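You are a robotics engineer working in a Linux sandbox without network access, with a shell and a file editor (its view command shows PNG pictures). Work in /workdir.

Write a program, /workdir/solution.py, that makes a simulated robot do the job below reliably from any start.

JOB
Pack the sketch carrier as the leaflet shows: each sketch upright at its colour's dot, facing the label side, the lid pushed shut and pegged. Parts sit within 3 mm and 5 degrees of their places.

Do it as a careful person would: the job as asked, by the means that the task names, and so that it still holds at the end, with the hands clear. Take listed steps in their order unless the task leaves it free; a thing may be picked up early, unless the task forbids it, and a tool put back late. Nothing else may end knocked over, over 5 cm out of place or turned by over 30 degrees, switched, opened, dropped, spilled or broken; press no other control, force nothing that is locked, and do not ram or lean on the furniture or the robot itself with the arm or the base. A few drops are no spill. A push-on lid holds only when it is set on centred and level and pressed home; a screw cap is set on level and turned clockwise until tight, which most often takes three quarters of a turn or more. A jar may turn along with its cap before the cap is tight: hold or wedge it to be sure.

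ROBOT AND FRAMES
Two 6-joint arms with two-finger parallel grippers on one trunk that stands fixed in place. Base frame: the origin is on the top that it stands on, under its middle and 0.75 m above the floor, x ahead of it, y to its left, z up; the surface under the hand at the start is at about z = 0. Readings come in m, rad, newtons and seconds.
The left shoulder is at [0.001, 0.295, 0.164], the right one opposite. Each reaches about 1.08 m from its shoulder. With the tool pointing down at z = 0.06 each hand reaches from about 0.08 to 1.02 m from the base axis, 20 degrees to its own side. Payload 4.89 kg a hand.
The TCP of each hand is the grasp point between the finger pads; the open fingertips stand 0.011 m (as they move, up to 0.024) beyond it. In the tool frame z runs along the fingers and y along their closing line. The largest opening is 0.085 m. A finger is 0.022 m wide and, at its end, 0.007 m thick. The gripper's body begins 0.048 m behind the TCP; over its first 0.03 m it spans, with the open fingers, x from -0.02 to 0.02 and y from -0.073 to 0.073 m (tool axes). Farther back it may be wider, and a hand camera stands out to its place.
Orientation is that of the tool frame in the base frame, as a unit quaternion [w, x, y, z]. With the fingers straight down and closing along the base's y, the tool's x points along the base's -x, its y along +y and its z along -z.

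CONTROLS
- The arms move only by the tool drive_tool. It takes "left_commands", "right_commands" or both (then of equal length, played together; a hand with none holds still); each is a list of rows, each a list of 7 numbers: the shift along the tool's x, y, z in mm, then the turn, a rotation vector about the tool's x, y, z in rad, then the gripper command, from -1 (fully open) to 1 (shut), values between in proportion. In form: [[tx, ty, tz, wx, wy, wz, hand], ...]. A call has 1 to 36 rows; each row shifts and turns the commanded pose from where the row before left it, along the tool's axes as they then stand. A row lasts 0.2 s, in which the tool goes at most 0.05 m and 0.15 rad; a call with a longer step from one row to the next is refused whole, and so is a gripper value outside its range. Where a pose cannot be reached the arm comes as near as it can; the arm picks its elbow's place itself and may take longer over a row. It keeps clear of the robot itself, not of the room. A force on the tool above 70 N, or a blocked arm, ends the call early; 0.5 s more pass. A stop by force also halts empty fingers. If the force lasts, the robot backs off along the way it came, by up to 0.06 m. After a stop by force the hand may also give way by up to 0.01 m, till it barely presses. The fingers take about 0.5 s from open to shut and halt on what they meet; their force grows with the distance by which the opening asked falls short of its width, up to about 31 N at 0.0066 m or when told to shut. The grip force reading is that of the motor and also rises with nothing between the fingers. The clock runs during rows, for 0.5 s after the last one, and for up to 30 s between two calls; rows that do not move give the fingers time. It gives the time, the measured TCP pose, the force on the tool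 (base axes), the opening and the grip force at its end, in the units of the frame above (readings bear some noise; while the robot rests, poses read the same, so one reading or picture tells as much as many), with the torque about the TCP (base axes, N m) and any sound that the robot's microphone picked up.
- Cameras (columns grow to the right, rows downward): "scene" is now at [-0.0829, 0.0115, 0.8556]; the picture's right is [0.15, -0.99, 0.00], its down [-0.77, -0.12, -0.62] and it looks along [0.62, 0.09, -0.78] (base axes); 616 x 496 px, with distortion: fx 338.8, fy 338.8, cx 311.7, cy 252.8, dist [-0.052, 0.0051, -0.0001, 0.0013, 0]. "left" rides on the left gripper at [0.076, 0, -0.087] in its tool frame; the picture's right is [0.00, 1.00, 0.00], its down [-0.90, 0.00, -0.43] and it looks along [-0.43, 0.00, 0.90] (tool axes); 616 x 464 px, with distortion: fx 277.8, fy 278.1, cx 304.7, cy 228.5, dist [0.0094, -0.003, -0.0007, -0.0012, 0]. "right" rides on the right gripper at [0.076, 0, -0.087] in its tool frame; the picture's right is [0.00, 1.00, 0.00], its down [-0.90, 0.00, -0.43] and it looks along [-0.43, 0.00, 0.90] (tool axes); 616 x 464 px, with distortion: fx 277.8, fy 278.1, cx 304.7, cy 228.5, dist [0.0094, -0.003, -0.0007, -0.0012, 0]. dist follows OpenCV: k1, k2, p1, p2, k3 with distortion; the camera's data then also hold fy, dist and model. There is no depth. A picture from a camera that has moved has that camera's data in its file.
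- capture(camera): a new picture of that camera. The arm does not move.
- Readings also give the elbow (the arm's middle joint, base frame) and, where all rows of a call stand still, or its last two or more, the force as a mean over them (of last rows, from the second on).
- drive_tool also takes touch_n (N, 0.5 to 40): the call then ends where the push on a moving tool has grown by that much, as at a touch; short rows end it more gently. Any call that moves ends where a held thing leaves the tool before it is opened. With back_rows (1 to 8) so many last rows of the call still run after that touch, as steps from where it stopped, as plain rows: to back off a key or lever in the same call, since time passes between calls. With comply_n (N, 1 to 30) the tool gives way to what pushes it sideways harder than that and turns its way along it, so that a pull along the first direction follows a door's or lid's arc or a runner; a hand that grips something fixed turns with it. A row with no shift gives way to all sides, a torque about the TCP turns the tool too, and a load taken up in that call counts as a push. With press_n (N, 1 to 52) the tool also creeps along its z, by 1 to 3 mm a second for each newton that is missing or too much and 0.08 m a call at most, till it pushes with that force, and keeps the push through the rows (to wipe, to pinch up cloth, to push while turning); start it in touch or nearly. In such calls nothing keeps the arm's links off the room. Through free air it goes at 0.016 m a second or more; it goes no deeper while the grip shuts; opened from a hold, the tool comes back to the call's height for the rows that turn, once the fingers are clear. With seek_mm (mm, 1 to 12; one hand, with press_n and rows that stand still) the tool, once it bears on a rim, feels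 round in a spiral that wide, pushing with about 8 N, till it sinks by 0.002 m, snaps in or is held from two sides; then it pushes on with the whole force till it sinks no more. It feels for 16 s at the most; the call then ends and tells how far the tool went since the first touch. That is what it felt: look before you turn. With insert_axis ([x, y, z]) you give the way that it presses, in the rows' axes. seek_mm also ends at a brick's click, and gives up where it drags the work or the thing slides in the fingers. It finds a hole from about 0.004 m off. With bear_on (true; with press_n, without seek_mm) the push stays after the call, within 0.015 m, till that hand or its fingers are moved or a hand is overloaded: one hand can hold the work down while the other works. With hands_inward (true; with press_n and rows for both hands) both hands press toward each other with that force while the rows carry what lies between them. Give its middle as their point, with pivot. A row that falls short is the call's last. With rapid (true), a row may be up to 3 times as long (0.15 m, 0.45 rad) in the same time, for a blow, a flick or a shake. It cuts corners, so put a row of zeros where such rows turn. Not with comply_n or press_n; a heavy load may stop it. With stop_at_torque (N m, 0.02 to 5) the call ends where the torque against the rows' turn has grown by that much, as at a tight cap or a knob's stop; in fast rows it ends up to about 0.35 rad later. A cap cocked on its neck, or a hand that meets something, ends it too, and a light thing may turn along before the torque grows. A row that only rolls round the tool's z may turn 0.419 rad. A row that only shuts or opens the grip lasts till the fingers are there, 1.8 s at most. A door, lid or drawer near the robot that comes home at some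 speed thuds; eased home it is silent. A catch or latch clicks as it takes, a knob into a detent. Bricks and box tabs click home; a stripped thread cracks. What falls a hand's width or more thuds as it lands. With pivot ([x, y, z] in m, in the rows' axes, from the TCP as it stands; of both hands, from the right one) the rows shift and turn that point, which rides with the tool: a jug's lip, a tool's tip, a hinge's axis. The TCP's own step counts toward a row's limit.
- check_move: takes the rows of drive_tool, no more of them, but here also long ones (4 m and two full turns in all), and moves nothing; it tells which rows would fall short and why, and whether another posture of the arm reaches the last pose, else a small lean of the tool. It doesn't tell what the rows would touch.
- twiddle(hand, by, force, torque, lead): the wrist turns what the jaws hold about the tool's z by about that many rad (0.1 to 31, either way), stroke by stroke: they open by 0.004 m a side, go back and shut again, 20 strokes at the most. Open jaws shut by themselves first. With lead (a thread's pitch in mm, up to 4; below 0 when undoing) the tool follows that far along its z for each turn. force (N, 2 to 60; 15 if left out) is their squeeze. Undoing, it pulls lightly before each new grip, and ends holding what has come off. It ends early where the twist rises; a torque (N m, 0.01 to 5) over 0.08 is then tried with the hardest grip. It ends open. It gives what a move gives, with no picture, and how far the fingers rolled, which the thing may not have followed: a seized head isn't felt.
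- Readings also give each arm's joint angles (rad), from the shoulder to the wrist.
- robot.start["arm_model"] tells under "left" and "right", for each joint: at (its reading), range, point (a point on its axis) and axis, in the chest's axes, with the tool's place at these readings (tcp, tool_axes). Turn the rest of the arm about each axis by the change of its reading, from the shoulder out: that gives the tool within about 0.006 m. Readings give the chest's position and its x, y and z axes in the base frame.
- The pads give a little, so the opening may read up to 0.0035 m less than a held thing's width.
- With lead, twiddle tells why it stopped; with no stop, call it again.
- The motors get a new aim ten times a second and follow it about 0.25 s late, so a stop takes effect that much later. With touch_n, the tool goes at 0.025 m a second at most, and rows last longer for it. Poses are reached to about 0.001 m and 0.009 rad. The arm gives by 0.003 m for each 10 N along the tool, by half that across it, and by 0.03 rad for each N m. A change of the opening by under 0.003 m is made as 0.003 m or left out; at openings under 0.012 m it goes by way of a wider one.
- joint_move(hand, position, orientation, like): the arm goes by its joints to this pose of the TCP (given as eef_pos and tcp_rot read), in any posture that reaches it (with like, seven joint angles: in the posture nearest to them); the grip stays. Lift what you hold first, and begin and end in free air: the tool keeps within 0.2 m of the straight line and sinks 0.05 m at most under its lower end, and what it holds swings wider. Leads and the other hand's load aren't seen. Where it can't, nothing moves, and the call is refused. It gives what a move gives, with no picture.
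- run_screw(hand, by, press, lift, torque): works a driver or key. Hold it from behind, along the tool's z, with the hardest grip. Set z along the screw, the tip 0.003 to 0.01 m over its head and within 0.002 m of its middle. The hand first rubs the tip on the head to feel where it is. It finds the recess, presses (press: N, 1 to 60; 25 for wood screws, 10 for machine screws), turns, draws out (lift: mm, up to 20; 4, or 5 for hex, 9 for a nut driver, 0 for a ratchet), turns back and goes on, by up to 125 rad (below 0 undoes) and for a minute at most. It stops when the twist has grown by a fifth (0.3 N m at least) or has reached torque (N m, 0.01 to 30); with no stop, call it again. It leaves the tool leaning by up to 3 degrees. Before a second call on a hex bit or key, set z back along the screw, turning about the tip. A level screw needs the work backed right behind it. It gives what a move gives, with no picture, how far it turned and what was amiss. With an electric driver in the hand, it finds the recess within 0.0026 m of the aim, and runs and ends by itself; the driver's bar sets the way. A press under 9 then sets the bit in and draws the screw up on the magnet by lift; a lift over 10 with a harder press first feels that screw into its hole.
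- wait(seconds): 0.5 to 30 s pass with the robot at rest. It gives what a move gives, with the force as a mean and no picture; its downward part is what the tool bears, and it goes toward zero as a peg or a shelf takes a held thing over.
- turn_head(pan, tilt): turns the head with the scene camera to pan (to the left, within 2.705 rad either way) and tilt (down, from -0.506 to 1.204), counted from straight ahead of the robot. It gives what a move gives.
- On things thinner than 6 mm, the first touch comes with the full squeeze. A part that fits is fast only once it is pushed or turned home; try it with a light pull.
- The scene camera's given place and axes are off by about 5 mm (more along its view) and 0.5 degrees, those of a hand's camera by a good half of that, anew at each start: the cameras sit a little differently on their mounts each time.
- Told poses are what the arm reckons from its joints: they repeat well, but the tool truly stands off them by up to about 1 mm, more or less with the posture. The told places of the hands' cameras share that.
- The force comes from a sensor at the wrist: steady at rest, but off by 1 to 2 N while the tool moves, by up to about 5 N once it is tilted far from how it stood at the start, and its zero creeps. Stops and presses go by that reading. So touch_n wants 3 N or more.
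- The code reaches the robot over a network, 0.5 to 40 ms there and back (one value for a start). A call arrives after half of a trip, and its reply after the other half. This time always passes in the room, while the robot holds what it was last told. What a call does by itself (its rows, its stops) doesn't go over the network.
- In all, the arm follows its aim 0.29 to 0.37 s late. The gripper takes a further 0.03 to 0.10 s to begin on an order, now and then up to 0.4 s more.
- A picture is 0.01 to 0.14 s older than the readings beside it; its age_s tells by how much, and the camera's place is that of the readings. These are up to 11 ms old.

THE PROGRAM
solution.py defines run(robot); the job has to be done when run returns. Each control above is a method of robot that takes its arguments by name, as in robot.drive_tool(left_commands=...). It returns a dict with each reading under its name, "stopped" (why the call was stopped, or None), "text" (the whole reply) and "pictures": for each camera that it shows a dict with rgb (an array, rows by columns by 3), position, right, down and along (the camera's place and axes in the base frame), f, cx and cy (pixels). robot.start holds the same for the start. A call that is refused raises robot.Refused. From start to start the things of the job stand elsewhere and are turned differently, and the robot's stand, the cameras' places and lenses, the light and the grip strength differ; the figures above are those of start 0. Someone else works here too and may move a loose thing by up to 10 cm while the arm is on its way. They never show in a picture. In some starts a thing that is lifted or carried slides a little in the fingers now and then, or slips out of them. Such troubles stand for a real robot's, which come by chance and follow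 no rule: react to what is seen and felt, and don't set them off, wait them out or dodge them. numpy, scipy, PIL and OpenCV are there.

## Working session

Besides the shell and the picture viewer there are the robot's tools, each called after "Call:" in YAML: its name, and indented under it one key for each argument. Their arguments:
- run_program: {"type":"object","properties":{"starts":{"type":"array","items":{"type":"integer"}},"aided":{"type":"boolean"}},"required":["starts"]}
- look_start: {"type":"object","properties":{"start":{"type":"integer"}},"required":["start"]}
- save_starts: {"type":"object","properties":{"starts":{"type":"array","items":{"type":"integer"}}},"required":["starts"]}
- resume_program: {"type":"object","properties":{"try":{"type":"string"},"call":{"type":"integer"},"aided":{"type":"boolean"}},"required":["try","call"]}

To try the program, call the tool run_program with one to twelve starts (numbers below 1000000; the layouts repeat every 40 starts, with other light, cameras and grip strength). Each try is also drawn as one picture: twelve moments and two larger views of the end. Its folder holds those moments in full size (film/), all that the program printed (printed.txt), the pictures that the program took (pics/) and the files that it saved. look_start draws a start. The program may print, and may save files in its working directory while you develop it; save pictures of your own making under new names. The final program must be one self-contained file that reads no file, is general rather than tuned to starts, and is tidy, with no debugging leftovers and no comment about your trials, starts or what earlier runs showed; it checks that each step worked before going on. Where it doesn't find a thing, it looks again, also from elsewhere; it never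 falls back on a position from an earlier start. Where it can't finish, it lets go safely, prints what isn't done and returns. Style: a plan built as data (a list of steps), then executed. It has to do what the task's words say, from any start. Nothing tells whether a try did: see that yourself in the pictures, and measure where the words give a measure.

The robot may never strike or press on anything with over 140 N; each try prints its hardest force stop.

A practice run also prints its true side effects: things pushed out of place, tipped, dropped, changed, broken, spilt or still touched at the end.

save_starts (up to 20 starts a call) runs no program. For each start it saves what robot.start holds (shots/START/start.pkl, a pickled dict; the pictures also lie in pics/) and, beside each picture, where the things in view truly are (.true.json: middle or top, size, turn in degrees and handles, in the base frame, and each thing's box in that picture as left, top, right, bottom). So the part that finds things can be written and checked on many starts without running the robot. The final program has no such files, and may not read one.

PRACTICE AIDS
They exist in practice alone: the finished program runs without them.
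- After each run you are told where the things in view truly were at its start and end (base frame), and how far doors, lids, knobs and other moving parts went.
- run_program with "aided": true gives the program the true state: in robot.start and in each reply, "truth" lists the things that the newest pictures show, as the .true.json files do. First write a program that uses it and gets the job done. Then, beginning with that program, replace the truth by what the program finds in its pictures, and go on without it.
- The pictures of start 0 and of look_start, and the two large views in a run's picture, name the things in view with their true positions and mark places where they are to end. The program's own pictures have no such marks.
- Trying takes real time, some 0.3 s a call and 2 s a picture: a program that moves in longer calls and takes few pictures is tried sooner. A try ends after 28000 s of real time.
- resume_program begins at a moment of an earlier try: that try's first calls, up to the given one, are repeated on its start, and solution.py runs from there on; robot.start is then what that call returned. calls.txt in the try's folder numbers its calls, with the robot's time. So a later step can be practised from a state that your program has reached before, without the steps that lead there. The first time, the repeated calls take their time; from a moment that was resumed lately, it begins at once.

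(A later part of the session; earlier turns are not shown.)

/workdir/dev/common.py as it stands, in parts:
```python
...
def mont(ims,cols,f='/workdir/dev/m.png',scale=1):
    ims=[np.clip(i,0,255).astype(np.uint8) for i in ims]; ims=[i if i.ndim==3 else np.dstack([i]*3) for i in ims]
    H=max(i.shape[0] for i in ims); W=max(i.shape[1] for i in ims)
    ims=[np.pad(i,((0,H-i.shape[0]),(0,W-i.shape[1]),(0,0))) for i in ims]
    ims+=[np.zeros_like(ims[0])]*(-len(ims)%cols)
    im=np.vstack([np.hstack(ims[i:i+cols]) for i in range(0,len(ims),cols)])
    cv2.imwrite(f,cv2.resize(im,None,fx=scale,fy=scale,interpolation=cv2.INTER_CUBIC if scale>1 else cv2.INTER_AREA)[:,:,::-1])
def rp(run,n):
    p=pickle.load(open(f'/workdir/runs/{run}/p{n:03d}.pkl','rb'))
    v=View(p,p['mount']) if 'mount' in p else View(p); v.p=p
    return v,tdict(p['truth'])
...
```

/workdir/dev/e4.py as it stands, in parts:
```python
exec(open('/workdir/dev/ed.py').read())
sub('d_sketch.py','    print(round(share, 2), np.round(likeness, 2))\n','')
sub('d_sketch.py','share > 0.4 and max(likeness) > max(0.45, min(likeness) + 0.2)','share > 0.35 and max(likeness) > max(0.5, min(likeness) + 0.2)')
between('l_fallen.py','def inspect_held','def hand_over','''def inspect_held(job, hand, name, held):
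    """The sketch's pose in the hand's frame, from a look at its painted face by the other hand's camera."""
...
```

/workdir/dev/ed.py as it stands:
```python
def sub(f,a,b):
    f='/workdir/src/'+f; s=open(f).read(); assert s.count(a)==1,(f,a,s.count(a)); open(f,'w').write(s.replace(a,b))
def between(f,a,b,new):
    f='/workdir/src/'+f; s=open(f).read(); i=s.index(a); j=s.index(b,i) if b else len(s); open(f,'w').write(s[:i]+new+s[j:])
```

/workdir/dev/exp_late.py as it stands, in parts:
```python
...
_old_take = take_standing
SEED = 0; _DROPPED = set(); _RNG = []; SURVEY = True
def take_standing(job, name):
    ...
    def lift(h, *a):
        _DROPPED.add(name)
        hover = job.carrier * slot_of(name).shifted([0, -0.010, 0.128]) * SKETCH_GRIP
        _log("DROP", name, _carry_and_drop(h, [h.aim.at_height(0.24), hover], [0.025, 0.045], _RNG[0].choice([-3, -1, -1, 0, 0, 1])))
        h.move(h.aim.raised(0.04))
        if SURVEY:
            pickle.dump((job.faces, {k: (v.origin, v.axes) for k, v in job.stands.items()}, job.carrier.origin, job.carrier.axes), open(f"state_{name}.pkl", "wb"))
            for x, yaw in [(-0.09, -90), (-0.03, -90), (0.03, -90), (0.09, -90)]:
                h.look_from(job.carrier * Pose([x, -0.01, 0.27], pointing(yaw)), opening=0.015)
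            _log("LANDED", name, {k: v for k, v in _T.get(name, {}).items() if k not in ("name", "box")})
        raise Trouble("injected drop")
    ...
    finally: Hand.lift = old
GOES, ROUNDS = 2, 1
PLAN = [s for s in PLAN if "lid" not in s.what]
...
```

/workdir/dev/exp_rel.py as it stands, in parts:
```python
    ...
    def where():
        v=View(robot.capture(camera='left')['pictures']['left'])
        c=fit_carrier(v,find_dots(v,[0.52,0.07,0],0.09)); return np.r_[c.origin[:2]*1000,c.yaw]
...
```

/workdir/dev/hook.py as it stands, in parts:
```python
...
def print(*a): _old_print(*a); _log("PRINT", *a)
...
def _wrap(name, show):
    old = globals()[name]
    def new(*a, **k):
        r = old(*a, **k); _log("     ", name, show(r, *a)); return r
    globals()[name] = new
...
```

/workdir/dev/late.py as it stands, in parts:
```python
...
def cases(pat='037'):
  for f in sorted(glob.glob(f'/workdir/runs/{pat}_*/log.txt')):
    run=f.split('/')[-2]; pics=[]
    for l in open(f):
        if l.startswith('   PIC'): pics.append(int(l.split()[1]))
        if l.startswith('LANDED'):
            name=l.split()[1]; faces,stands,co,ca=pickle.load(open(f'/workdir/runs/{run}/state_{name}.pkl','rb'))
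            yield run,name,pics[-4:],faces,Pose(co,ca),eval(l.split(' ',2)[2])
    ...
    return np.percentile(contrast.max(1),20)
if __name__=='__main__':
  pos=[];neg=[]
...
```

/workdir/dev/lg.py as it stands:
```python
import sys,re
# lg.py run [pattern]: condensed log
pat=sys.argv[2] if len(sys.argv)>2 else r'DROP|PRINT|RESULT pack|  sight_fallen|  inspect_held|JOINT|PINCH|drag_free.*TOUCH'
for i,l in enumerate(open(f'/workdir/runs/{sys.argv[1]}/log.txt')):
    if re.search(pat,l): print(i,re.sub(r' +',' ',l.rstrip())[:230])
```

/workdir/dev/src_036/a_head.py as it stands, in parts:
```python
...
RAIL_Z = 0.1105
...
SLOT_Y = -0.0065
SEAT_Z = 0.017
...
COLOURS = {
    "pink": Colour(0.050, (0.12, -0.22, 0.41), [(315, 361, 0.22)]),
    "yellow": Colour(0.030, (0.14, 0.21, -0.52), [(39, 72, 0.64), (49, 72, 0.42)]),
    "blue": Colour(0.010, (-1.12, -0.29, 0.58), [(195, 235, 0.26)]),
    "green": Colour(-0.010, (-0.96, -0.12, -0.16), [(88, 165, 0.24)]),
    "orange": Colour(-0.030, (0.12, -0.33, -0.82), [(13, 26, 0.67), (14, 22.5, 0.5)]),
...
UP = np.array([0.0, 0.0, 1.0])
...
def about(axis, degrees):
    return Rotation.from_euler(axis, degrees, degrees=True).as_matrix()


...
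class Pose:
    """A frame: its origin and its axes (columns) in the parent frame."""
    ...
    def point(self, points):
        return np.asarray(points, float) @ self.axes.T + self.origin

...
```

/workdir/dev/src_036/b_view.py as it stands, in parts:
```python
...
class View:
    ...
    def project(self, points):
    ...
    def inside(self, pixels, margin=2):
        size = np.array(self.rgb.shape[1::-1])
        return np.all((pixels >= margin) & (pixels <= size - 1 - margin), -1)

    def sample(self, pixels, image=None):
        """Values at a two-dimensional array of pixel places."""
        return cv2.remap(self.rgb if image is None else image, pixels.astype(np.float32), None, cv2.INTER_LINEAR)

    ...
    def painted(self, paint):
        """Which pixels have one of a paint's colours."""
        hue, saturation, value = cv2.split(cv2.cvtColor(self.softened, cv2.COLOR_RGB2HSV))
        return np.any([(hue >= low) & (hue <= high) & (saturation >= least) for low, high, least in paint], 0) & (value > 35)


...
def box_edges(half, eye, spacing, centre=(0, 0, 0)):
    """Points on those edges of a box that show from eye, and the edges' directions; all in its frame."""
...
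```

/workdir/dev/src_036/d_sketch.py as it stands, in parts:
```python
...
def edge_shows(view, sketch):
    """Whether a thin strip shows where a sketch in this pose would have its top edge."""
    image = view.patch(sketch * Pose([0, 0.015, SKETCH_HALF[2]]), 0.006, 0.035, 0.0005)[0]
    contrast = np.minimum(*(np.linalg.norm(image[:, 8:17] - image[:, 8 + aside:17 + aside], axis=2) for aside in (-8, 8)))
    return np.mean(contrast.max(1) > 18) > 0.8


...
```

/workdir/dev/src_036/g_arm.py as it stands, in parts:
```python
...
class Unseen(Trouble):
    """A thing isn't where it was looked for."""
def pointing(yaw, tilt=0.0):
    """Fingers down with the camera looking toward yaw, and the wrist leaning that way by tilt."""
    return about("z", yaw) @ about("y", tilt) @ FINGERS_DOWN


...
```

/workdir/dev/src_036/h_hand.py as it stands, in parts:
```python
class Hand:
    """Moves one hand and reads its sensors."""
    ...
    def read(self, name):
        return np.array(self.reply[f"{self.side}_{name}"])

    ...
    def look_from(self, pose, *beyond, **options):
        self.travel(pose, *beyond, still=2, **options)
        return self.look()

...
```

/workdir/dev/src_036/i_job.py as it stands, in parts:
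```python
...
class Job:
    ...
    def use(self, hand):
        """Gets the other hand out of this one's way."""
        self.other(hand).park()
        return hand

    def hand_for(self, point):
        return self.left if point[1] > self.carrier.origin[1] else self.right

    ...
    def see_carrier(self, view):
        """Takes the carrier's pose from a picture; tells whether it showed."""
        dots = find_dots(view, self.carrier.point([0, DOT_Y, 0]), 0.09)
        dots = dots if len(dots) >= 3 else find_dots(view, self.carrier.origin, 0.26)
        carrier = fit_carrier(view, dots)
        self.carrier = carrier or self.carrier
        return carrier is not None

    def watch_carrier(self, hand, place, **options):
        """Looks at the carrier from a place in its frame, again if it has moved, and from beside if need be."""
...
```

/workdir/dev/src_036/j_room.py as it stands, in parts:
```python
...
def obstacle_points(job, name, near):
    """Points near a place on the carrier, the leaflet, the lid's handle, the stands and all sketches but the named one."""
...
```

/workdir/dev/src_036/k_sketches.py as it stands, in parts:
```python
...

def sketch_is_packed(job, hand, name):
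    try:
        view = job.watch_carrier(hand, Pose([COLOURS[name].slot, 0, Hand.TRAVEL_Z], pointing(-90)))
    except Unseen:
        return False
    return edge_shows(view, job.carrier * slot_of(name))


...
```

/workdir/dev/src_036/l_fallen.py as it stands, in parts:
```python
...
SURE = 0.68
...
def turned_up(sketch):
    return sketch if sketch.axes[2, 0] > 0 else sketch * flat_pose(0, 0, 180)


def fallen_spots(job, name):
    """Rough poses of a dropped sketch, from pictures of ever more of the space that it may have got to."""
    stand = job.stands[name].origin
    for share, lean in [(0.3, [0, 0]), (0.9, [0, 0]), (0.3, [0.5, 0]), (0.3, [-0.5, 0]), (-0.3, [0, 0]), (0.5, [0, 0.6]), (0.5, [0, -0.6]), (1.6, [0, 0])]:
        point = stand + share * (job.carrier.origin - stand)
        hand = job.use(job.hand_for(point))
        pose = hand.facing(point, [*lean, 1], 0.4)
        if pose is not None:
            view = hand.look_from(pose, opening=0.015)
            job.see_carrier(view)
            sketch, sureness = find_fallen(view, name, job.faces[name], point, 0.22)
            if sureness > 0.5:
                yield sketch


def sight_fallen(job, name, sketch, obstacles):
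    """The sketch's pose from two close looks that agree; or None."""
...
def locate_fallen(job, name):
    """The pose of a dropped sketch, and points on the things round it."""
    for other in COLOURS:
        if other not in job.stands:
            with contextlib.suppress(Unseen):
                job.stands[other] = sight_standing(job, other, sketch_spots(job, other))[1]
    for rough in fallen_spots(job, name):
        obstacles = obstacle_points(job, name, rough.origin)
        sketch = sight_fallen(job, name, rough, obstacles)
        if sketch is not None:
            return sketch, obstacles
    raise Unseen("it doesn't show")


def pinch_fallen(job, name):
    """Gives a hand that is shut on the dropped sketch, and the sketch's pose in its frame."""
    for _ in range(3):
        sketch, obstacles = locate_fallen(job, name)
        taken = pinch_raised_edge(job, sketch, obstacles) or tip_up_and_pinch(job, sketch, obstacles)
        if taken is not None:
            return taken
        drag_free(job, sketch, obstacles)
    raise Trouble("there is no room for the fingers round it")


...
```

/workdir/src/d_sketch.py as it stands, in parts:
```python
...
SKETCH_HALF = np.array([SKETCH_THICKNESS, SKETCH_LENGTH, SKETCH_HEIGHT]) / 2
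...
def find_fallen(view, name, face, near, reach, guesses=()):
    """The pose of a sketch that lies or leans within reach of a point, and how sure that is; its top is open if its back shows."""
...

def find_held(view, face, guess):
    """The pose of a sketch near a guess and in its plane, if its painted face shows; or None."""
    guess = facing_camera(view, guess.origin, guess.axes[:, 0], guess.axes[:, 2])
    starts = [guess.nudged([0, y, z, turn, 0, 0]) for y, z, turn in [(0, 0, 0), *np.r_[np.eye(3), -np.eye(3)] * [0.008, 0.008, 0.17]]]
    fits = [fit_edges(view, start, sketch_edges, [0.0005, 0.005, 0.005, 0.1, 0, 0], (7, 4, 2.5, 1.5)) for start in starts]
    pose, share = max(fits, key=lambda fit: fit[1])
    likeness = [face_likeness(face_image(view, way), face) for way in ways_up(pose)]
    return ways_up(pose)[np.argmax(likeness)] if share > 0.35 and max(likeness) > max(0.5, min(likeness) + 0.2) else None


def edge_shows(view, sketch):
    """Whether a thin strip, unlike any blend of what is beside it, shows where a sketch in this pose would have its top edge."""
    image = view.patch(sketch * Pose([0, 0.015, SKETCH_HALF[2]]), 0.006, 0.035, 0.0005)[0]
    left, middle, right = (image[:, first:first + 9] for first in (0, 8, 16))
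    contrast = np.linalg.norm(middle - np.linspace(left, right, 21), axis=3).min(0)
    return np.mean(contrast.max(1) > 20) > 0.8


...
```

```bash
cd /workdir; cat > dev/e1.py <<'E'
exec(open('dev/ed.py').read())
sub('d_sketch.py','contrast.max(1) > 20) > 0.8','contrast.max(1) > 30) > 0.8')
sub('k_sketches.py','''def sketch_is_packed(job, hand, name):
    try:
        view = job.watch_carrier(hand, Pose([COLOURS[name].slot, 0, Hand.TRAVEL_Z], pointing(-90)))''','''def sketch_is_packed(job, hand, name):
    """Looks from beside the slot: from right above, a sketch that is wedged in it looks like one that is home."""
    try:
        view = job.watch_carrier(hand, Pose([COLOURS[name].slot - 0.055, 0, Hand.TRAVEL_Z], pointing(-90)))''')
E
python3 dev/e1.py; python3 - <<'E'
s=open('/workdir/dev/hook.py').read()
a='''    contrast = np.minimum(*(np.linalg.norm(image[:, 8:17] - image[:, 8 + aside:17 + aside], axis=2) for aside in (-8, 8)))
'''
b='''    left, middle, right = (image[:, first:first + 9] for first in (0, 8, 16))
    contrast = np.linalg.norm(middle - np.linspace(left, right, 21), axis=3).min(0)
'''
assert a in s; open('/workdir/dev/hook.py','w').write(s.replace(a,b))
E
for r in 6 12 21; do echo == $r; python3 dev/lg.py 037_start$r '' | sed -n '/LANDED/,$p' | grep -E "LANDED|PIC|find_fallen|sight_fallen|PRINT" | cut -d' ' -f2- | grep -v "PIC.*TRUTH *$" | cut -c1-170 | head -24; done
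```

```text
== 6
LANDED purple {'centre': [0.515, 0.006, 0.126], 'size': [0.125, 0.003, 0.09], 'yaw': 84.0, 'tilt': 38, 'foot_top_z': [0.055, 0.197]}
PRINT pack the purple sketch: injected drop
 find_fallen 0.23 [545. 362.9 135. ] y46.3 t70.1,14.3 n[23.6 24.6 94. ] top[ 97.2 -3.4 -23.5]
 find_fallen 0.24 [549.7 63.1 168.8] y-155.1 t15.9,20.6 n[-87.3 -40.5 27.3] top[-38.5 22.5 -89.5]
 find_fallen 0.20 [468.8 150.8 172.7] y-88.1 t23.7,15.1 n[ 3. -91.5 40.2] top[-29.8 37.6 87.8]
 find_fallen 0.32 [656.8 264.3 151.1] y-67.2 t68.1,19.0 n[ 14.5 -34.4 92.8] top[-98. 7.9 18.2]
 find_fallen 0.20 [613. 247. 115.] y-153.9 t41.7,-15.0 n[-67. -32.8 66.5] top[-40.9 -58.5 -70. ]
 find_fallen 0.28 [588.2 9.1 126.2] y53.7 t78.0,-9.3 n[12.3 16.7 97.8] top[-99.1 -3.8 13.1]
 find_fallen 0.25 [300.4 -96.9 59. ] y-179.7 t50.3,-3.1 n[-63.9 -0.4 76.9] top[76.7 -8.1 63.7]
PRINT pack the purple sketch: it doesn't show
PRINT Not done: pack the purple sketch; take the hands away
== 12
LANDED purple {'centre': [0.46, -0.011, 0.079], 'size': [0.125, 0.003, 0.09], 'yaw': -178.0, 'tilt': 90, 'foot_top_z': [0.017, 0.141]}
PRINT pack the purple sketch: injected drop
 find_fallen 0.28 [362.9 122.7 152.3] y-178.0 t85.3,1.8 n[-8.2 -0.3 99.7] top[-93. 36. -7.5]
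 find_fallen 0.49 [447.8 -22.2 93.1] y4.0 t-9.4,74.1 n[ 98.4 6.9 -16.3] top[ 10.4 -97. 21.9]
 find_fallen 0.23 [470.8 89.8 121.8] y31.6 t75.4,-12.4 n[21.5 13.2 96.8] top[ -1.5 99.1 -13.2]
 find_fallen 0.29 [649. 201.7 67.3] y-106.8 t68.2,19.2 n[-10.7 -35.6 92.8] top[-72.3 66.9 17.3]
 find_fallen 0.26 [597.4 173.1 72.5] y110.3 t-3.1,22.8 n[-34.6 93.7 -5.5] top[ 38.1 8.7 -92. ]
 find_fallen 0.30 [582.3 10.4 125. ] y23.9 t87.4,-1.0 n[ 4.1 1.8 99.9] top[-99.9 -2.9 4.2]
 find_fallen 0.31 [ 378.4 -360.4 83.8] y-142.5 t43.2,-34.5 n[-57.9 -44.3 68.5] top[ 81.5 -35.3 46. ]
PRINT pack the purple sketch: it doesn't show
PRINT Not done: pack the purple sketch; take the hands away
== 21
LANDED green {'centre': [0.429, -0.053, 0.072], 'size': [0.125, 0.003, 0.09], 'yaw': -179.0, 'tilt': 90, 'foot_top_z': [0.017, 0.127]}
PRINT pack the green sketch: injected drop
 find_fallen 0.32 [582.7 358.9 64.3] y-62.5 t72.9,4.9 n[ 13.6 -26. 95.6] top[ 16.7 -94.5 -28.1]
 find_fallen 0.66 [424.2 -50.6 68.6] y-12.8 t19.3,70.4 n[ 92. -21. 33.] top[-20.3 -97.8 -5.5]
 233.0 l locate_fallen/sight_fallen/park [360. 340. 380.] e[-0.6 -0.6 0.2] r[-0.2 -0. 0.3] F[-0.4 0.3 -0.4] gap14.7
 242.6 r pinch_fallen/locate_fallen/sight_fallen [482.8 -64.6 246.8] e[0.7 0.3 0.4] r[-0.2 -0.1 -0.1] F[-1. -0.4 1.2] gap15.2
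 find_fallen 0.63 [408.5 -47.5 66.7] y-24.0 t-5.2,79.9 n[ 91. -40.4 -9.1] top[-41.4 -89.8 -15. ]
 248.6 r pinch_fallen/locate_fallen/sight_fallen [524. -65. 227.5] e[0.2 0.2 0.4] r[ 0.2 0.1 -0.1] F[-1.3 0. 0.8] gap15.2
 find_fallen 0.45 [421.7 -52.7 82.1] y-18.4 t67.3,22.0 n[ 36.6 -12.1 92.3] top[-10. -99.1 -9.1]
 252.7 r pinch_fallen/locate_fallen/sight_fallen [422.1 -50. 256.7] e[ 0.1 -0.7 -0.2] r[ 0.3 -0.2 -0.1] F[ 0. 0.1 -0.5] gap15.2
 find_fallen 0.54 [429.5 -49.7 73.6] y-43.1 t14.7,66.2 n[ 70.6 -66.1 25.4] top[-58.6 -74.7 -31.3]
 260.9 r pinch_fallen/locate_fallen/sight_fallen [563.4 9.1 180.2] e[ 0.5 -0.1 -0.3] r[ 0. -0.2 -0.1] F[-1.2 -0.5 0.4] gap15.2
 find_fallen 0.60 [426.2 -50.2 76.3] y-18.1 t9.0,81.0 n[ 93.9 -30.7 15.6] top[-30.9 -95.1 -1.2]
 269.9 r pinch_fallen/locate_fallen/sight_fallen [ 485.7 -105.5 237.7] e[-0.2 0.3 0.4] r[-0.1 0.3 -0.1] F[-1.1 0.6 0.8] gap15.2
 find_fallen 0.49 [430.5 -54.3 82.6] y7.3 t20.8,68.1 n[92.7 11.9 35.6] top[ 16.8 -98. -11. ]
 sight_fallen None
 PIC 51 left pinch_fallen/locate_fallen/fallen_spots TRUTH purple [622. 305. 56.] y90.0 t2
 find_fallen 0.38 [293. -8.1 36.9] y-104.0 t71.5,-18.4 n[ -7.7 -30.8 94.8] top[ 99.1 -12.7 3.9]
 PIC 52 left pinch_fallen/locate_fallen/fallen_spots TRUTH pink [520. -50. 62.] y90.0 t0; yellow [500. -52. 62.] y90.0 t0; blue [481. -52. 62.] y90.0 t0; green [430. -53.
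 find_fallen 0.47 [414.9 104.4 159.4] y-79.5 t30.3,-37.8 n[ 15.7 -84.9 50.4] top[63.4 47.8 60.8]
 find_fallen 0.31 [233.8 555.4 137.4] y-124.1 t63.0,-20.0 n[-25.5 -37.6 89.1] top[ 29.4 -90.8 -29.9]
 find_fallen 0.31 [291.3 321.3 131. ] y-129.1 t69.9,-17.6 n[-21.6 -26.6 93.9] top[ 40.3 -90.1 -16.3]
 find_fallen 0.32 [775.6 -34.9 37.9] y46.2 t63.1,-25.4 n[31.3 32.7 89.2] top[-48.7 86.1 -14.4]
 find_fallen 0.41 [ 405.5 -415.3 176.4] y-82.8 t62.1,27.1 n[ 5.9 -46.4 88.4] top[-99.2 7.4 10.5]
```

```bash
cd /workdir/dev; cat > t3.py <<'E'
from late import *
from multiprocessing import Pool
def one(a):
    run,name,pics,faces,c,t=a; out=f"{run[4:]} {name} {(np.array(t['centre'])-c.origin)*1000} y{t['yaw']} t{t['tilt']}: "
    for n in pics:
        v,T=rp(run,n); p,s=find_fallen(v,name,faces[name],c.origin,0.08)
        out+=f" | {s:.2f} e{np.linalg.norm(p.origin-t['centre'])*1000:.0f}" if p else ' | -'
    return out
np.set_printoptions(precision=0)
with Pool(2) as P: print('\n'.join(P.map(one,list(cases()))))
E
time python3 t3.py
```

```text
start1 pink [ 51. -15. 127.] y90.0 t47:  | 0.86 e1 | 0.43 e110 | 0.32 e63 | 0.28 e72
start1 yellow [40.  2. 76.] y-3.0 t90:  | 0.80 e2 | 0.83 e2 | 0.83 e1 | 0.67 e0
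start10 yellow [29. -4. 62.] y90.0 t0:  | 0.43 e70 | 0.48 e38 | 0.46 e32 | 0.46 e31
start10 blue [ 22. -13. 118.] y121.0 t88:  | 1.00 e2 | 1.00 e1 | 0.95 e1 | 0.95 e1
start12 purple [-63. -17.  79.] y-178.0 t90:  | 0.32 e136 | 0.26 e122 | 0.44 e25 | 0.35 e37
start13 orange [-30. -14. 127.] y96.0 t44:  | 0.53 e20 | 0.45 e20 | 0.42 e84 | 0.55 e90
start13 purple [-51. -17. 127.] y92.0 t46:  | 0.25 e102 | 0.39 e59 | 0.23 e47 | 0.26 e68
start2 yellow [ 30. -12. 127.] y89.0 t44:  | 0.67 e4 | 0.63 e5 | 0.44 e69 | 0.49 e49
start2 blue [  9. -17. 127.] y90.0 t47:  | 0.86 e1 | 0.27 e34 | 0.29 e145 | 0.33 e65
start2 green [-12. -14. 127.] y90.0 t43:  | 0.54 e99 | 0.39 e57 | 0.35 e107 | 0.40 e94
start2 orange [-11.  -5. 124.] y72.0 t68:  | 0.86 e5 | 0.88 e1 | 0.94 e1 | 0.94 e1
start21 green [-40.  -8.  72.] y-179.0 t90:  | 0.66 e46 | 0.65 e12 | 0.62 e11 | 0.57 e10
start3 purple [-49. -16. 127.] y93.0 t46:  | 0.21 e143 | 0.28 e118 | 0.21 e145 | 0.26 e127
start5 pink [ 49. -11. 127.] y90.0 t42:  | 0.87 e2 | 0.60 e4 | 0.23 e81 | 0.26 e79
start5 yellow [ 3. -1. 18.] y174.0 t90:  | 0.39 e106 | 0.51 e55 | 0.41 e97 | 0.46 e30
start6 purple [-11.   1. 126.] y84.0 t38:  | 0.51 e18 | 0.25 e92 | 0.28 e77 | 0.27 e90
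start8 green [-11. -16. 127.] y91.0 t47:  | 0.47 e22 | 0.33 e108 | 0.37 e85 | 0.55 e80
start8 orange [-27. -12. 126.] y73.0 t50:  | 0.41 e98 | 0.84 e2 | 0.93 e1 | 0.70 e18
real	2m18.891s
user	4m32.603s
sys	0m1.516s
```

```bash
cd /workdir/dev; cat > t4.py <<'E'
from late import *
ims=[]
for run,name,pics,faces,c,t in cases():
    if (run[4:],name) not in [('start1','pink'),('start1','yellow'),('start12','purple'),('start13','orange'),('start2','yellow'),('start2','blue'),('start8','green'),('start21','green'),('start3','purple'),('start6','purple')]: continue
    for n in (pics[0],pics[3]):
        v,T=rp(run,n); m=v.painted(COLOURS[name].paint); u=v.project(c.point([0,0,0.12])).astype(int)
        sl=np.s_[50:330,max(0,u[0]-150):max(0,u[0]-150)+300]; ims+= [v.rgb[sl], (m[...,None]*v.rgb*0+m[...,None]*255+~m[...,None]*v.rgb*0.3)[sl]]
mont(ims,8,scale=0.75)
E
python3 t4.py
```

```text
(no output)
```

View /workdir/dev/m.png

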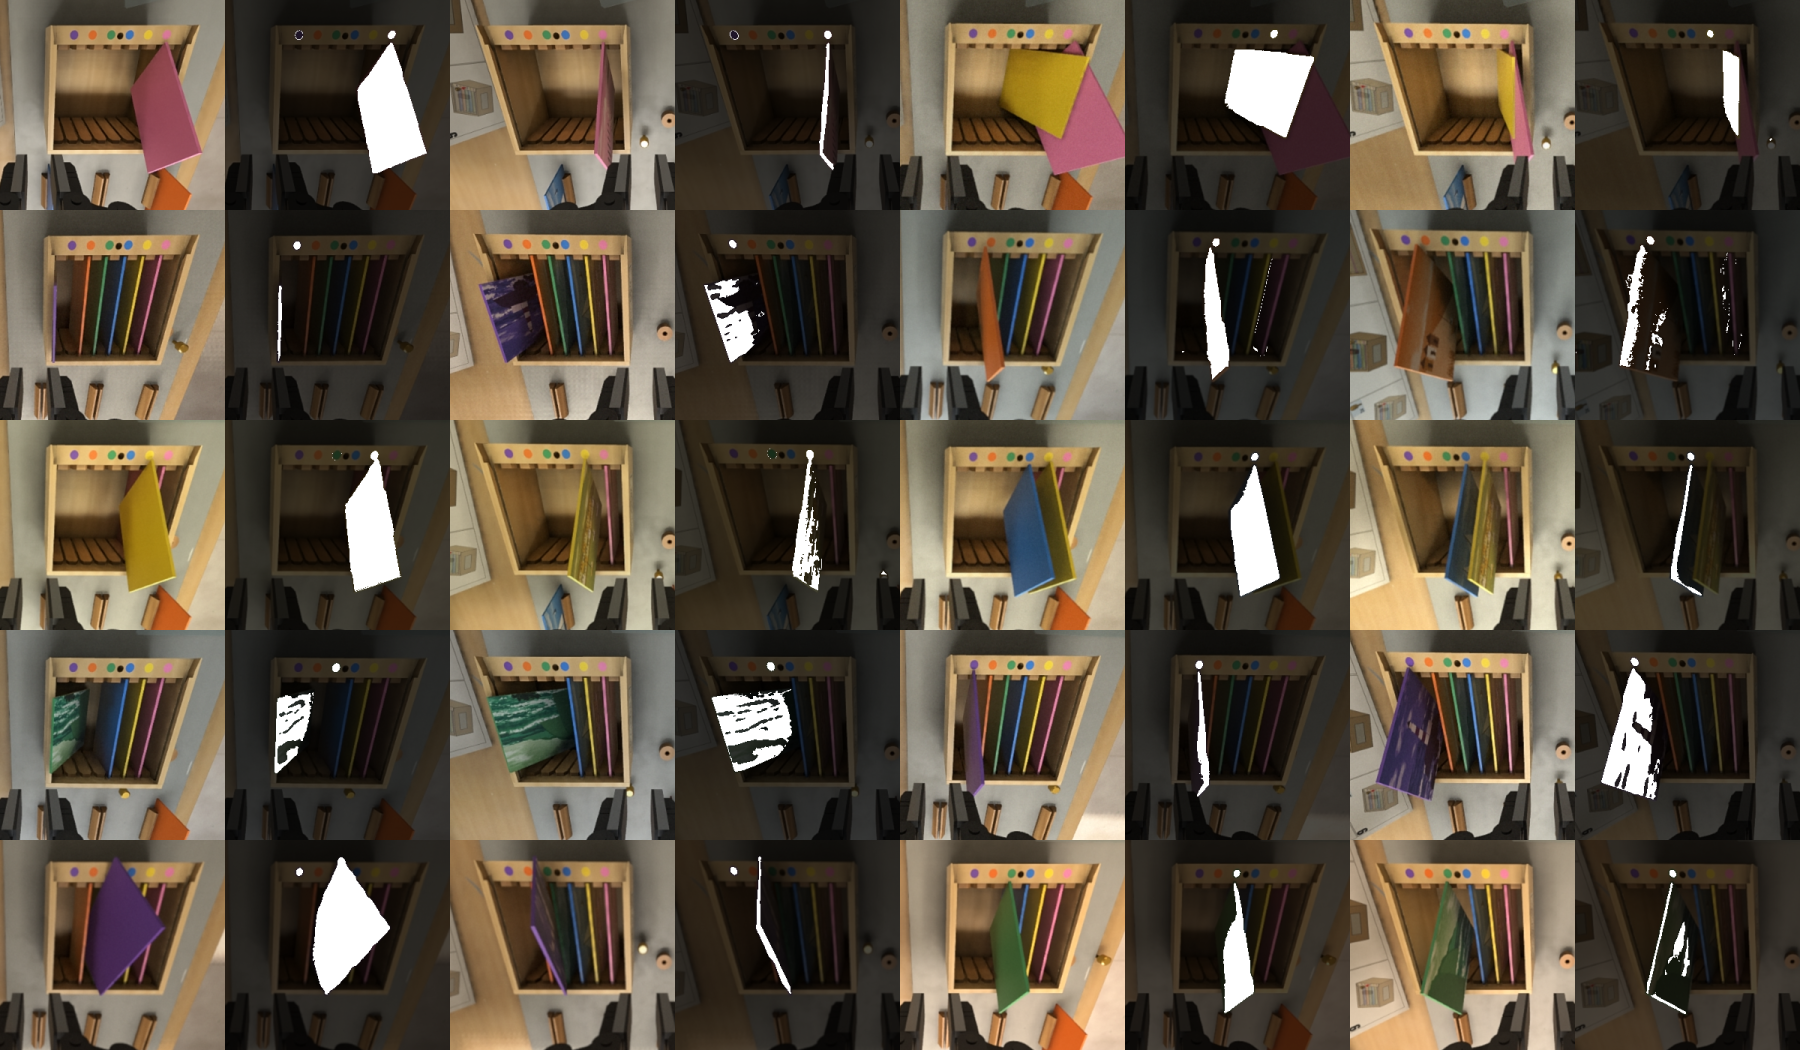

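```bash
cd /workdir/dev; cat > t5.py <<'E'
from late import *
from multiprocessing import Pool
def find_in_carrier(views, name, carrier):
    """The pose of a sketch that sticks out of the carrier, and how sure that is: its upper edges show in its colour from all sides."""
    apart = [cv2.distanceTransform(np.uint8(~view.painted(COLOURS[name].paint)), cv2.DIST_L2, 3) for view in views]
    border, along = box_edges(SKETCH_HALF * [0, 1, 1], UP * 0 + [1, 0, 0], 0.008)
    border, along = border[::1], along
    border = np.unique(border.round(5), axis=0)
    outward = np.sign(border) * (np.abs(border) > SKETCH_HALF - 0.001)

    def merits(values, blur):
        axes = Rotation.from_euler("ZYX", values[:, 3:], degrees=True).as_matrix().transpose(0, 2, 1)
        points, normals = border @ axes + values[:, None, :3], outward @ axes
        seen = 0
        for view, image in zip(views, apart):
            on, off = (np.exp(-view.sample(view.project(carrier.point(points + out * normals)), image + 0) / blur) for out in (-0.0005, 0.003 + 0.002*blur))
            seen += (on - 0.6 * off) / len(views)
        counted = (points[..., 2] > 0.108) & (normals[..., 2] > -0.3)
        astray = np.maximum(np.abs(points[..., :2] - [0, SLOT_Y]).max(2) - 0.074, 0) * (points[..., 2] < 0.108)
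        return ((seen - 0.3) * counted).sum(1) - 50 * astray.sum(1) - 100*np.maximum(SEAT_Z - points[..., 2].min(1),0), (seen*counted).sum(1)/(counted.sum(1)+1)

    rests = [(-0.01, 0.127, 45), (-0.01, 0.127, -45), (-0.02, 0.076, 90), (0.005, 0.076, 90)]
    values = np.array([(x, y, z, yaw, lean, roll) for y, z, roll in rests for x in np.arange(-0.06, 0.061, 0.01) for yaw in (-20, 0, 20) for lean in range(-40, 41, 10)])
    chance = np.random.default_rng(0)
    for scale in np.geomspace(1, 0.08, 14):
        best = values[np.argsort(-merits(values, 1 + 4 * scale)[0])[:30]]
        values = np.r_[best, np.repeat(best, 40, 0) + scale * chance.normal(size=(1200, 6)) * [0.005, 0.006, 0.005, 6, 6, 6]]
    m,s=merits(best[:1],1.3)
    return carrier * Pose(best[0, :3], Rotation.from_euler("ZYX", best[0, 3:], degrees=True).as_matrix()), m[0], s[0], best[0]
def one(a):
    run,name,pics,faces,c,t=a; out=f"{run[4:]} {name} {(np.array(t['centre'])-c.origin)*1000} y{t['yaw']} t{t['tilt']}: "
    vs=[rp(run,n)[0] for n in pics]; t0=time.time()
    p,m,s,b=find_in_carrier(vs,name,c)
    out+=f"m{m:.1f} s{s:.2f} e{(p.origin-t['centre'])*1000} {b[3:]} {time.time()-t0:.0f}s"
    i=list(COLOURS).index(name)
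    out+='  others '+' '.join('%.1f/%.2f'%find_in_carrier(vs,k,c)[1:3] for k in (list(COLOURS)[i+1:][-2:]))
    return out
np.set_printoptions(precision=0)
if __name__=='__main__':
  with Pool(2) as P: print('\n'.join(P.map(one,list(cases()))))
E
time python3 t5.py
```

```text
start1 pink [ 51. -15. 127.] y90.0 t47: m11.9 s0.73 e[0. 1. 1.] [  1.  -0. -47.] 2s  others 0.6/0.41 0.0/0.00
start1 yellow [40.  2. 76.] y-3.0 t90: m11.2 s0.82 e[-10.   5.   7.] [ 3. 27. 96.] 2s  others 1.0/0.34 0.0/0.00
start10 yellow [29. -4. 62.] y90.0 t0: m6.2 s0.79 e[-49.  26.  10.] [ 1. 55. 90.] 2s  others 2.5/0.49 0.0/0.00
start10 blue [ 22. -13. 118.] y121.0 t88: m34.4 s0.94 e[ 0. -2. -0.] [-22.  84. -52.] 1s  others 0.6/0.37 0.0/0.17
start12 purple [-63. -17.  79.] y-178.0 t90: m9.0 s0.73 e[7. 1. 1.] [ -0. -14.  92.] 1s  others 
start13 orange [-30. -14. 127.] y96.0 t44: m6.4 s0.53 e[ 5.  6. -5.] [ 11. -10. -41.] 1s  others 0.0/0.00
start13 purple [-51. -17. 127.] y92.0 t46: m11.2 s0.70 e[1. 1. 1.] [ -0.   0. -46.] 2s  others 
start2 yellow [ 30. -12. 127.] y89.0 t44: m10.8 s0.69 e[0. 3. 1.] [ -1.  -1. -45.] 2s  others 1.3/0.41 0.7/0.39
start2 blue [  9. -17. 127.] y90.0 t47: m11.6 s0.72 e[1. 1. 1.] [ -0.  -0. -47.] 2s  others 1.3/0.42 0.0/0.00
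start2 green [-12. -14. 127.] y90.0 t43: m11.7 s0.72 e[-0.  3.  2.] [ -1.   2. -44.] 2s  others 1.4/0.42 0.0/0.00
start2 orange [-11.  -5. 124.] y72.0 t68: m6.2 s0.58 e[ 33.   4. -39.] [-27. -33.  93.] 2s  others 0.0/0.00
start21 green [-40.  -8.  72.] y-179.0 t90: m11.2 s0.90 e[5. 1. 4.] [ -1. -36.  91.] 2s  others 0.5/0.38 0.0/0.00
start3 purple [-49. -16. 127.] y93.0 t46: m10.4 s0.67 e[-0. -0.  1.] [ -0.   0. -45.] 1s  others 
start5 pink [ 49. -11. 127.] y90.0 t42: m11.7 s0.72 e[1. 3. 0.] [  1.  -2. -43.] 2s  others 0.5/0.37 0.0/0.00
start5 yellow [ 3. -1. 18.] y174.0 t90: m2.7 s0.48 e[-30.  14.  54.] [ 19.  42. 113.] 1s  others 0.6/0.39 0.0/0.00
start6 purple [-11.   1. 126.] y84.0 t38: m12.8 s0.76 e[ 2. -1.  0.] [ 2. 13. 36.] 1s  others 
start8 green [-11. -16. 127.] y91.0 t47: m10.8 s0.69 e[ 1. -0.  1.] [ -0.  -1. -48.] 1s  others 3.8/0.59 0.0/0.00
start8 orange [-27. -12. 126.] y73.0 t50: m8.6 s0.61 e[9. 6. 1.] [ 16. -36. -48.] 1s  others 0.0/0.00
real	0m34.113s
user	0m45.112s
sys	0m18.233s
```

```bash
cd /workdir; cat > dev/e1.py <<'E'
exec(open('dev/ed.py').read())
sub('d_sketch.py','def find_held(view, face, guess):','''def find_in_carrier(views, name, carrier):
    """The pose of a sketch that stands or is wedged in the carrier, or None; its upper edges show in its colour from all sides.

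    The search begins at the ways in which it can come to rest, and goes on round the best poses so far.
    """
    distances = [cv2.distanceTransform(np.uint8(~view.painted(COLOURS[name].paint)), cv2.DIST_L2, 3) for view in views]
    border = np.unique(box_edges(SKETCH_HALF * [0, 1, 1], np.array([1, 0, 0]), 0.008)[0].round(5), axis=0)
    outward = np.sign(border) * (np.abs(border) > SKETCH_HALF - 0.001)

    def painted(points, blur):
        return np.mean([np.exp(-view.sample(view.project(carrier.point(points)), image) / blur) for view, image in zip(views, distances)], 0)

    def merits(values, blur):
        axes = about("ZYX", values[:, 3:]).transpose(0, 2, 1)
        points, normals = border @ axes + values[:, None, :3], outward @ axes
        gain = painted(points - 0.001 * normals, blur) - 0.6 * painted(points + 0.002 * (1 + blur) * normals, blur) - 0.3
        upper = (points[..., 2] > 0.1) & (normals[..., 2] > -0.3)
        in_wall = np.maximum(np.abs(points[..., :2] - [0, SLOT_Y]).max(2) - 0.074, 0) * (points[..., 2] < RAIL_Z)
        off_floor = np.minimum(np.abs(points[..., 2].min(1) - SEAT_Z), 0.015)
        return np.where(upper, gain, LOWK * np.maximum(gain, 0)).sum(1) - 50 * in_wall.sum(1) - FLOORK * off_floor

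    rests = [(-0.01, 0.127, 45), (-0.01, 0.127, -45), (-0.02, 0.076, 90), (0.005, 0.076, 90), (SLOT_Y, 0.062, 0)]
    values = np.array([(x / 100, y, z, yaw, lean, roll) for (y, z, roll), x, yaw, lean
                       in itertools.product(rests, range(-6, 7), (-20, 0, 20), range(-40, 41, 10))])
    chance = np.random.default_rng(0)
    for scale in np.geomspace(1, 0.08, 18):
        best = values[np.argsort(-merits(values, 1 + 4 * scale))[:40]]
        values = np.r_[best, np.repeat(best, 40, 0) + scale * chance.normal(size=(1600, 6)) * [0.005, 0.006, 0.005, 6, 6, 6]]
    return carrier * Pose(best[0, :3], about("ZYX", best[0, 3:])), merits(best[:1], 1.3)[0], best[0]


def find_held(view, face, guess):''')
E
python3 dev/e1.py; cd dev; cat > t5.py <<'E'
from late import *
from multiprocessing import Pool
LOWK,FLOORK=float(sys.argv[1]),float(sys.argv[2]); USE=eval(sys.argv[3])
def one(a):
    run,name,pics,faces,c,t=a; out=f"{run[4:]} {name} {(np.array(t['centre'])-c.origin)*1000} y{t['yaw']} t{t['tilt']}: "
    vs=[rp(run,pics[n])[0] for n in USE]; t0=time.time()
    p,m,b=find_in_carrier(vs,name,c)
    out+=f"m{m:.1f} e{(p.origin-t['centre'])*1000} {b[3:]}"
    i=list(COLOURS).index(name)
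    out+='  others '+' '.join('%.1f'%find_in_carrier(vs,k,c)[1] for k in (list(COLOURS)[i+1:][-2:-1]))
    return out
np.set_printoptions(precision=0)
if __name__=='__main__':
  with Pool(2) as P: print('\n'.join(P.map(one,list(cases()))))
E
python3 t5.py 0.5 100 '(0,1,2,3)'; python3 t5.py 0 150 '(0,1,2,3)' | cut -d: -f2
```

```text
multiprocessing.pool.RemoteTraceback: 
"""
Traceback (most recent call last):
  File "/workdir/dev/t5.py", line 7, in one
    p,m,b=find_in_carrier(vs,name,c)
          ~~~~~~~~~~~~~~~^^^^^^^^^^^
  File "<string>", line 594, in find_in_carrier
  File "<string>", line 587, in merits
NameError: name 'LOWK' is not defined
"""

The above exception was the direct cause of the following exception:

Traceback (most recent call last):
  File "/workdir/dev/t5.py", line 14, in <module>
    with Pool(2) as P: print('\n'.join(P.map(one,list(cases()))))
                                       ~~~~~^^^^^^^^^^^^^^^^^^^
NameError: name 'LOWK' is not defined
multiprocessing.pool.RemoteTraceback: 
"""
Traceback (most recent call last):
  File "/workdir/dev/t5.py", line 7, in one
    p,m,b=find_in_carrier(vs,name,c)
          ~~~~~~~~~~~~~~~^^^^^^^^^^^
  File "<string>", line 594, in find_in_carrier
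  File "<string>", line 587, in merits
NameError: name 'LOWK' is not defined
"""

The above exception was the direct cause of the following exception:

Traceback (most recent call last):
  File "/workdir/dev/t5.py", line 14, in <module>
    with Pool(2) as P: print('\n'.join(P.map(one,list(cases()))))
                                       ~~~~~^^^^^^^^^^^^^^^^^^^
NameError: name 'LOWK' is not defined
```

```bash
cd /workdir/dev; sed -i 's/^LOWK,FLOORK=/import common; common.LOWK,common.FLOORK=/' t5.py; python3 t5.py 0.5 100 '(0,1,2,3)' 2>&1 | tail -18; python3 t5.py 0 150 '(0,1,2,3)' 2>&1 | tail -18| cut -d: -f2
```

```text
start1 pink [ 51. -15. 127.] y90.0 t47: m11.1 e[-0.  1.  2.] [  0.  -0. -47.]  others 0.7
start1 yellow [40.  2. 76.] y-3.0 t90: m18.9 e[0. 0. 1.] [-3. 19. 89.]  others -0.1
start10 yellow [29. -4. 62.] y90.0 t0: m5.8 e[-30.   9.  15.] [ 1. 46. -0.]  others 4.0
start10 blue [ 22. -13. 118.] y121.0 t88: m33.0 e[-0. -1.  2.] [-22.  83. -53.]  others 0.8
start12 purple [-63. -17.  79.] y-178.0 t90: m9.6 e[-1. -1.  1.] [ 1. -6. 90.]  others 
start13 orange [-30. -14. 127.] y96.0 t44: m4.9 e[ 0.  1. -3.] [  8.  -5. -43.]  others 
start13 purple [-51. -17. 127.] y92.0 t46: m10.2 e[0. 1. 2.] [ -0.   1. -46.]  others 
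start2 yellow [ 30. -12. 127.] y89.0 t44: m10.6 e[-0.  3.  2.] [ -2.  -1. -44.]  others 1.3
start2 blue [  9. -17. 127.] y90.0 t47: m10.2 e[0. 1. 2.] [ -0.   0. -47.]  others 1.2
start2 green [-12. -14. 127.] y90.0 t43: m9.9 e[-1.  3.  3.] [ -1.   2. -45.]  others 1.2
start2 orange [-11.  -5. 124.] y72.0 t68: m6.2 e[ 21.   8. -47.] [-25. -19.  91.]  others 
start21 green [-40.  -8.  72.] y-179.0 t90: m13.9 e[-2. -1. -0.] [  0. -29.  89.]  others 0.6
start3 purple [-49. -16. 127.] y93.0 t46: m9.0 e[ 0. -0.  2.] [  0.   0. -45.]  others 
start5 pink [ 49. -11. 127.] y90.0 t42: m11.0 e[ 1.  1. -2.] [ -1.   1. -42.]  others 0.7
start5 yellow [ 3. -1. 18.] y174.0 t90: m4.5 e[-1.  3. 61.] [-11. -12.  89.]  others 0.8
start6 purple [-11.   1. 126.] y84.0 t38: m11.7 e[ 2. -1.  1.] [ 2. 13. 36.]  others 
start8 green [-11. -16. 127.] y91.0 t47: m9.3 e[1. 0. 2.] [ -0.  -0. -48.]  others 5.2
start8 orange [-27. -12. 126.] y73.0 t50: m7.3 e[-1.  1. -1.] [  4. -26. -44.]  others 
 m9.5 e[-0.  1.  2.] [  0.  -0. -47.]  others 0.8
 m12.2 e[-4.  3.  3.] [-2. 23. 92.]  others 0.3
 m4.6 e[-19.   2.   1.] [ 3. 27.  6.]  others 4.0
 m32.5 e[-0. -1.  1.] [-32.  83. -63.]  others 0.8
 m9.6 e[1. 0. 1.] [ 1. -8. 91.]  others 
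 m3.8 e[ 1.  2. -3.] [  8.  -7. -43.]  others 
 m8.9 e[1. 2. 2.] [  0.  -0. -46.]  others 
 m8.3 e[0. 3. 2.] [ -1.  -1. -44.]  others 1.3
 m9.3 e[0. 1. 2.] [ -1.   1. -47.]  others 1.1
 m9.0 e[-1.  3.  2.] [ -1.   2. -45.]  others 1.1
 m5.5 e[ 22.  13. -42.] [-29. -17.  97.]  others 
 m12.2 e[-2. -1.  0.] [  1. -29.  89.]  others 0.1
 m8.1 e[ 0. -0.  2.] [  0.   0. -45.]  others 
 m9.0 e[1. 3. 1.] [  1.  -1. -42.]  others 0.7
 m2.9 e[-22.  13.  55.] [ 37.  41. 122.]  others 0.7
 m10.2 e[ 2. -1.  1.] [ 2. 13. 37.]  others 
 m8.5 e[1. 0. 2.] [ -0.  -1. -48.]  others 4.8
 m6.3 e[8. 6. 1.] [ 15. -36. -48.]  others 
```

```bash
cd /workdir; cat > dev/e1.py <<'E'
exec(open('dev/ed.py').read())
sub('d_sketch.py','LOWK','0.5'); sub('d_sketch.py','FLOORK','100')
sub('d_sketch.py',', merits(best[:1], 1.3)[0], best[0]',', merits(best[:1], 1.3)[0] / 10')
sub('d_sketch.py','is wedged in the carrier, or None; its upper edges show in its colour from all sides.','is wedged in the carrier, and how sure that is; its upper edges show in its colour from all sides.')
between('l_fallen.py','    for rough in fallen_spots(job, name):','def pinch_fallen','''    inside, sureness = sight_in_carrier(job, name)
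    if sureness < SURE or inside.axes[2, 0] > 0.75:
        for rough in fallen_spots(job, name):
            sketch = sight_fallen(job, name, rough, obstacle_points(job, name, rough.origin))
            if sketch is not None:
                return sketch
    if sureness < SURE / 2:
        raise Unseen("it doesn't show")
    return inside


''')
sub('l_fallen.py','''    """The pose of a dropped sketch, and points on the things round it."""''','''    """The pose of a dropped sketch; the sketches that it may lie against are looked for first."""''')
sub('l_fallen.py','''        sketch, obstacles = locate_fallen(job, name)
''','''        sketch = locate_fallen(job, name)
        obstacles = obstacle_points(job, name, sketch.origin)
''')
sub('l_fallen.py','def fallen_spots(job, name):','''def sight_in_carrier(job, name):
    """The pose in which a dropped sketch would be in the carrier, and how sure it is that it's there."""
    hand = job.use(job.hand_for(job.stands[name].origin))
    views = [hand.look_from(job.carrier * Pose([x, -0.01, 0.27], pointing(-90)), opening=0.015) for x in (-0.09, -0.03, 0.03, 0.09)]
    job.see_carrier(views[-1])
    sketch, sureness = find_in_carrier(views, name, job.carrier)
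    return turned_up(sketch), sureness


def fallen_spots(job, name):''')
E
python3 dev/e1.py; cat >> dev/hook.py <<'E'
_wrap("sight_in_carrier", lambda r, j, n: f"{r[1]:.2f} {(r[0].origin)*1000} n{r[0].axes[:,0]*100} top{r[0].axes[:,2]*100}")
E
sed -i 's/SEED = 0; _DROPPED/SEED = 1; _DROPPED/' dev/exp_late.py; python3 - <<'E'
s=open('/workdir/dev/exp_late.py').read()
s=s.replace("for x, yaw in [(-0.09, -90), (-0.03, -90), (0.03, -90), (0.09, -90)]:","for x, yaw in [(0.03, -90)]:").replace("GOES, ROUNDS = 2, 1","GOES, ROUNDS = 3, 1")
open('/workdir/dev/exp_late.py','w').write(s)
E
python3 dev/build.py hook exp_late
```

```text
2122 lines
```

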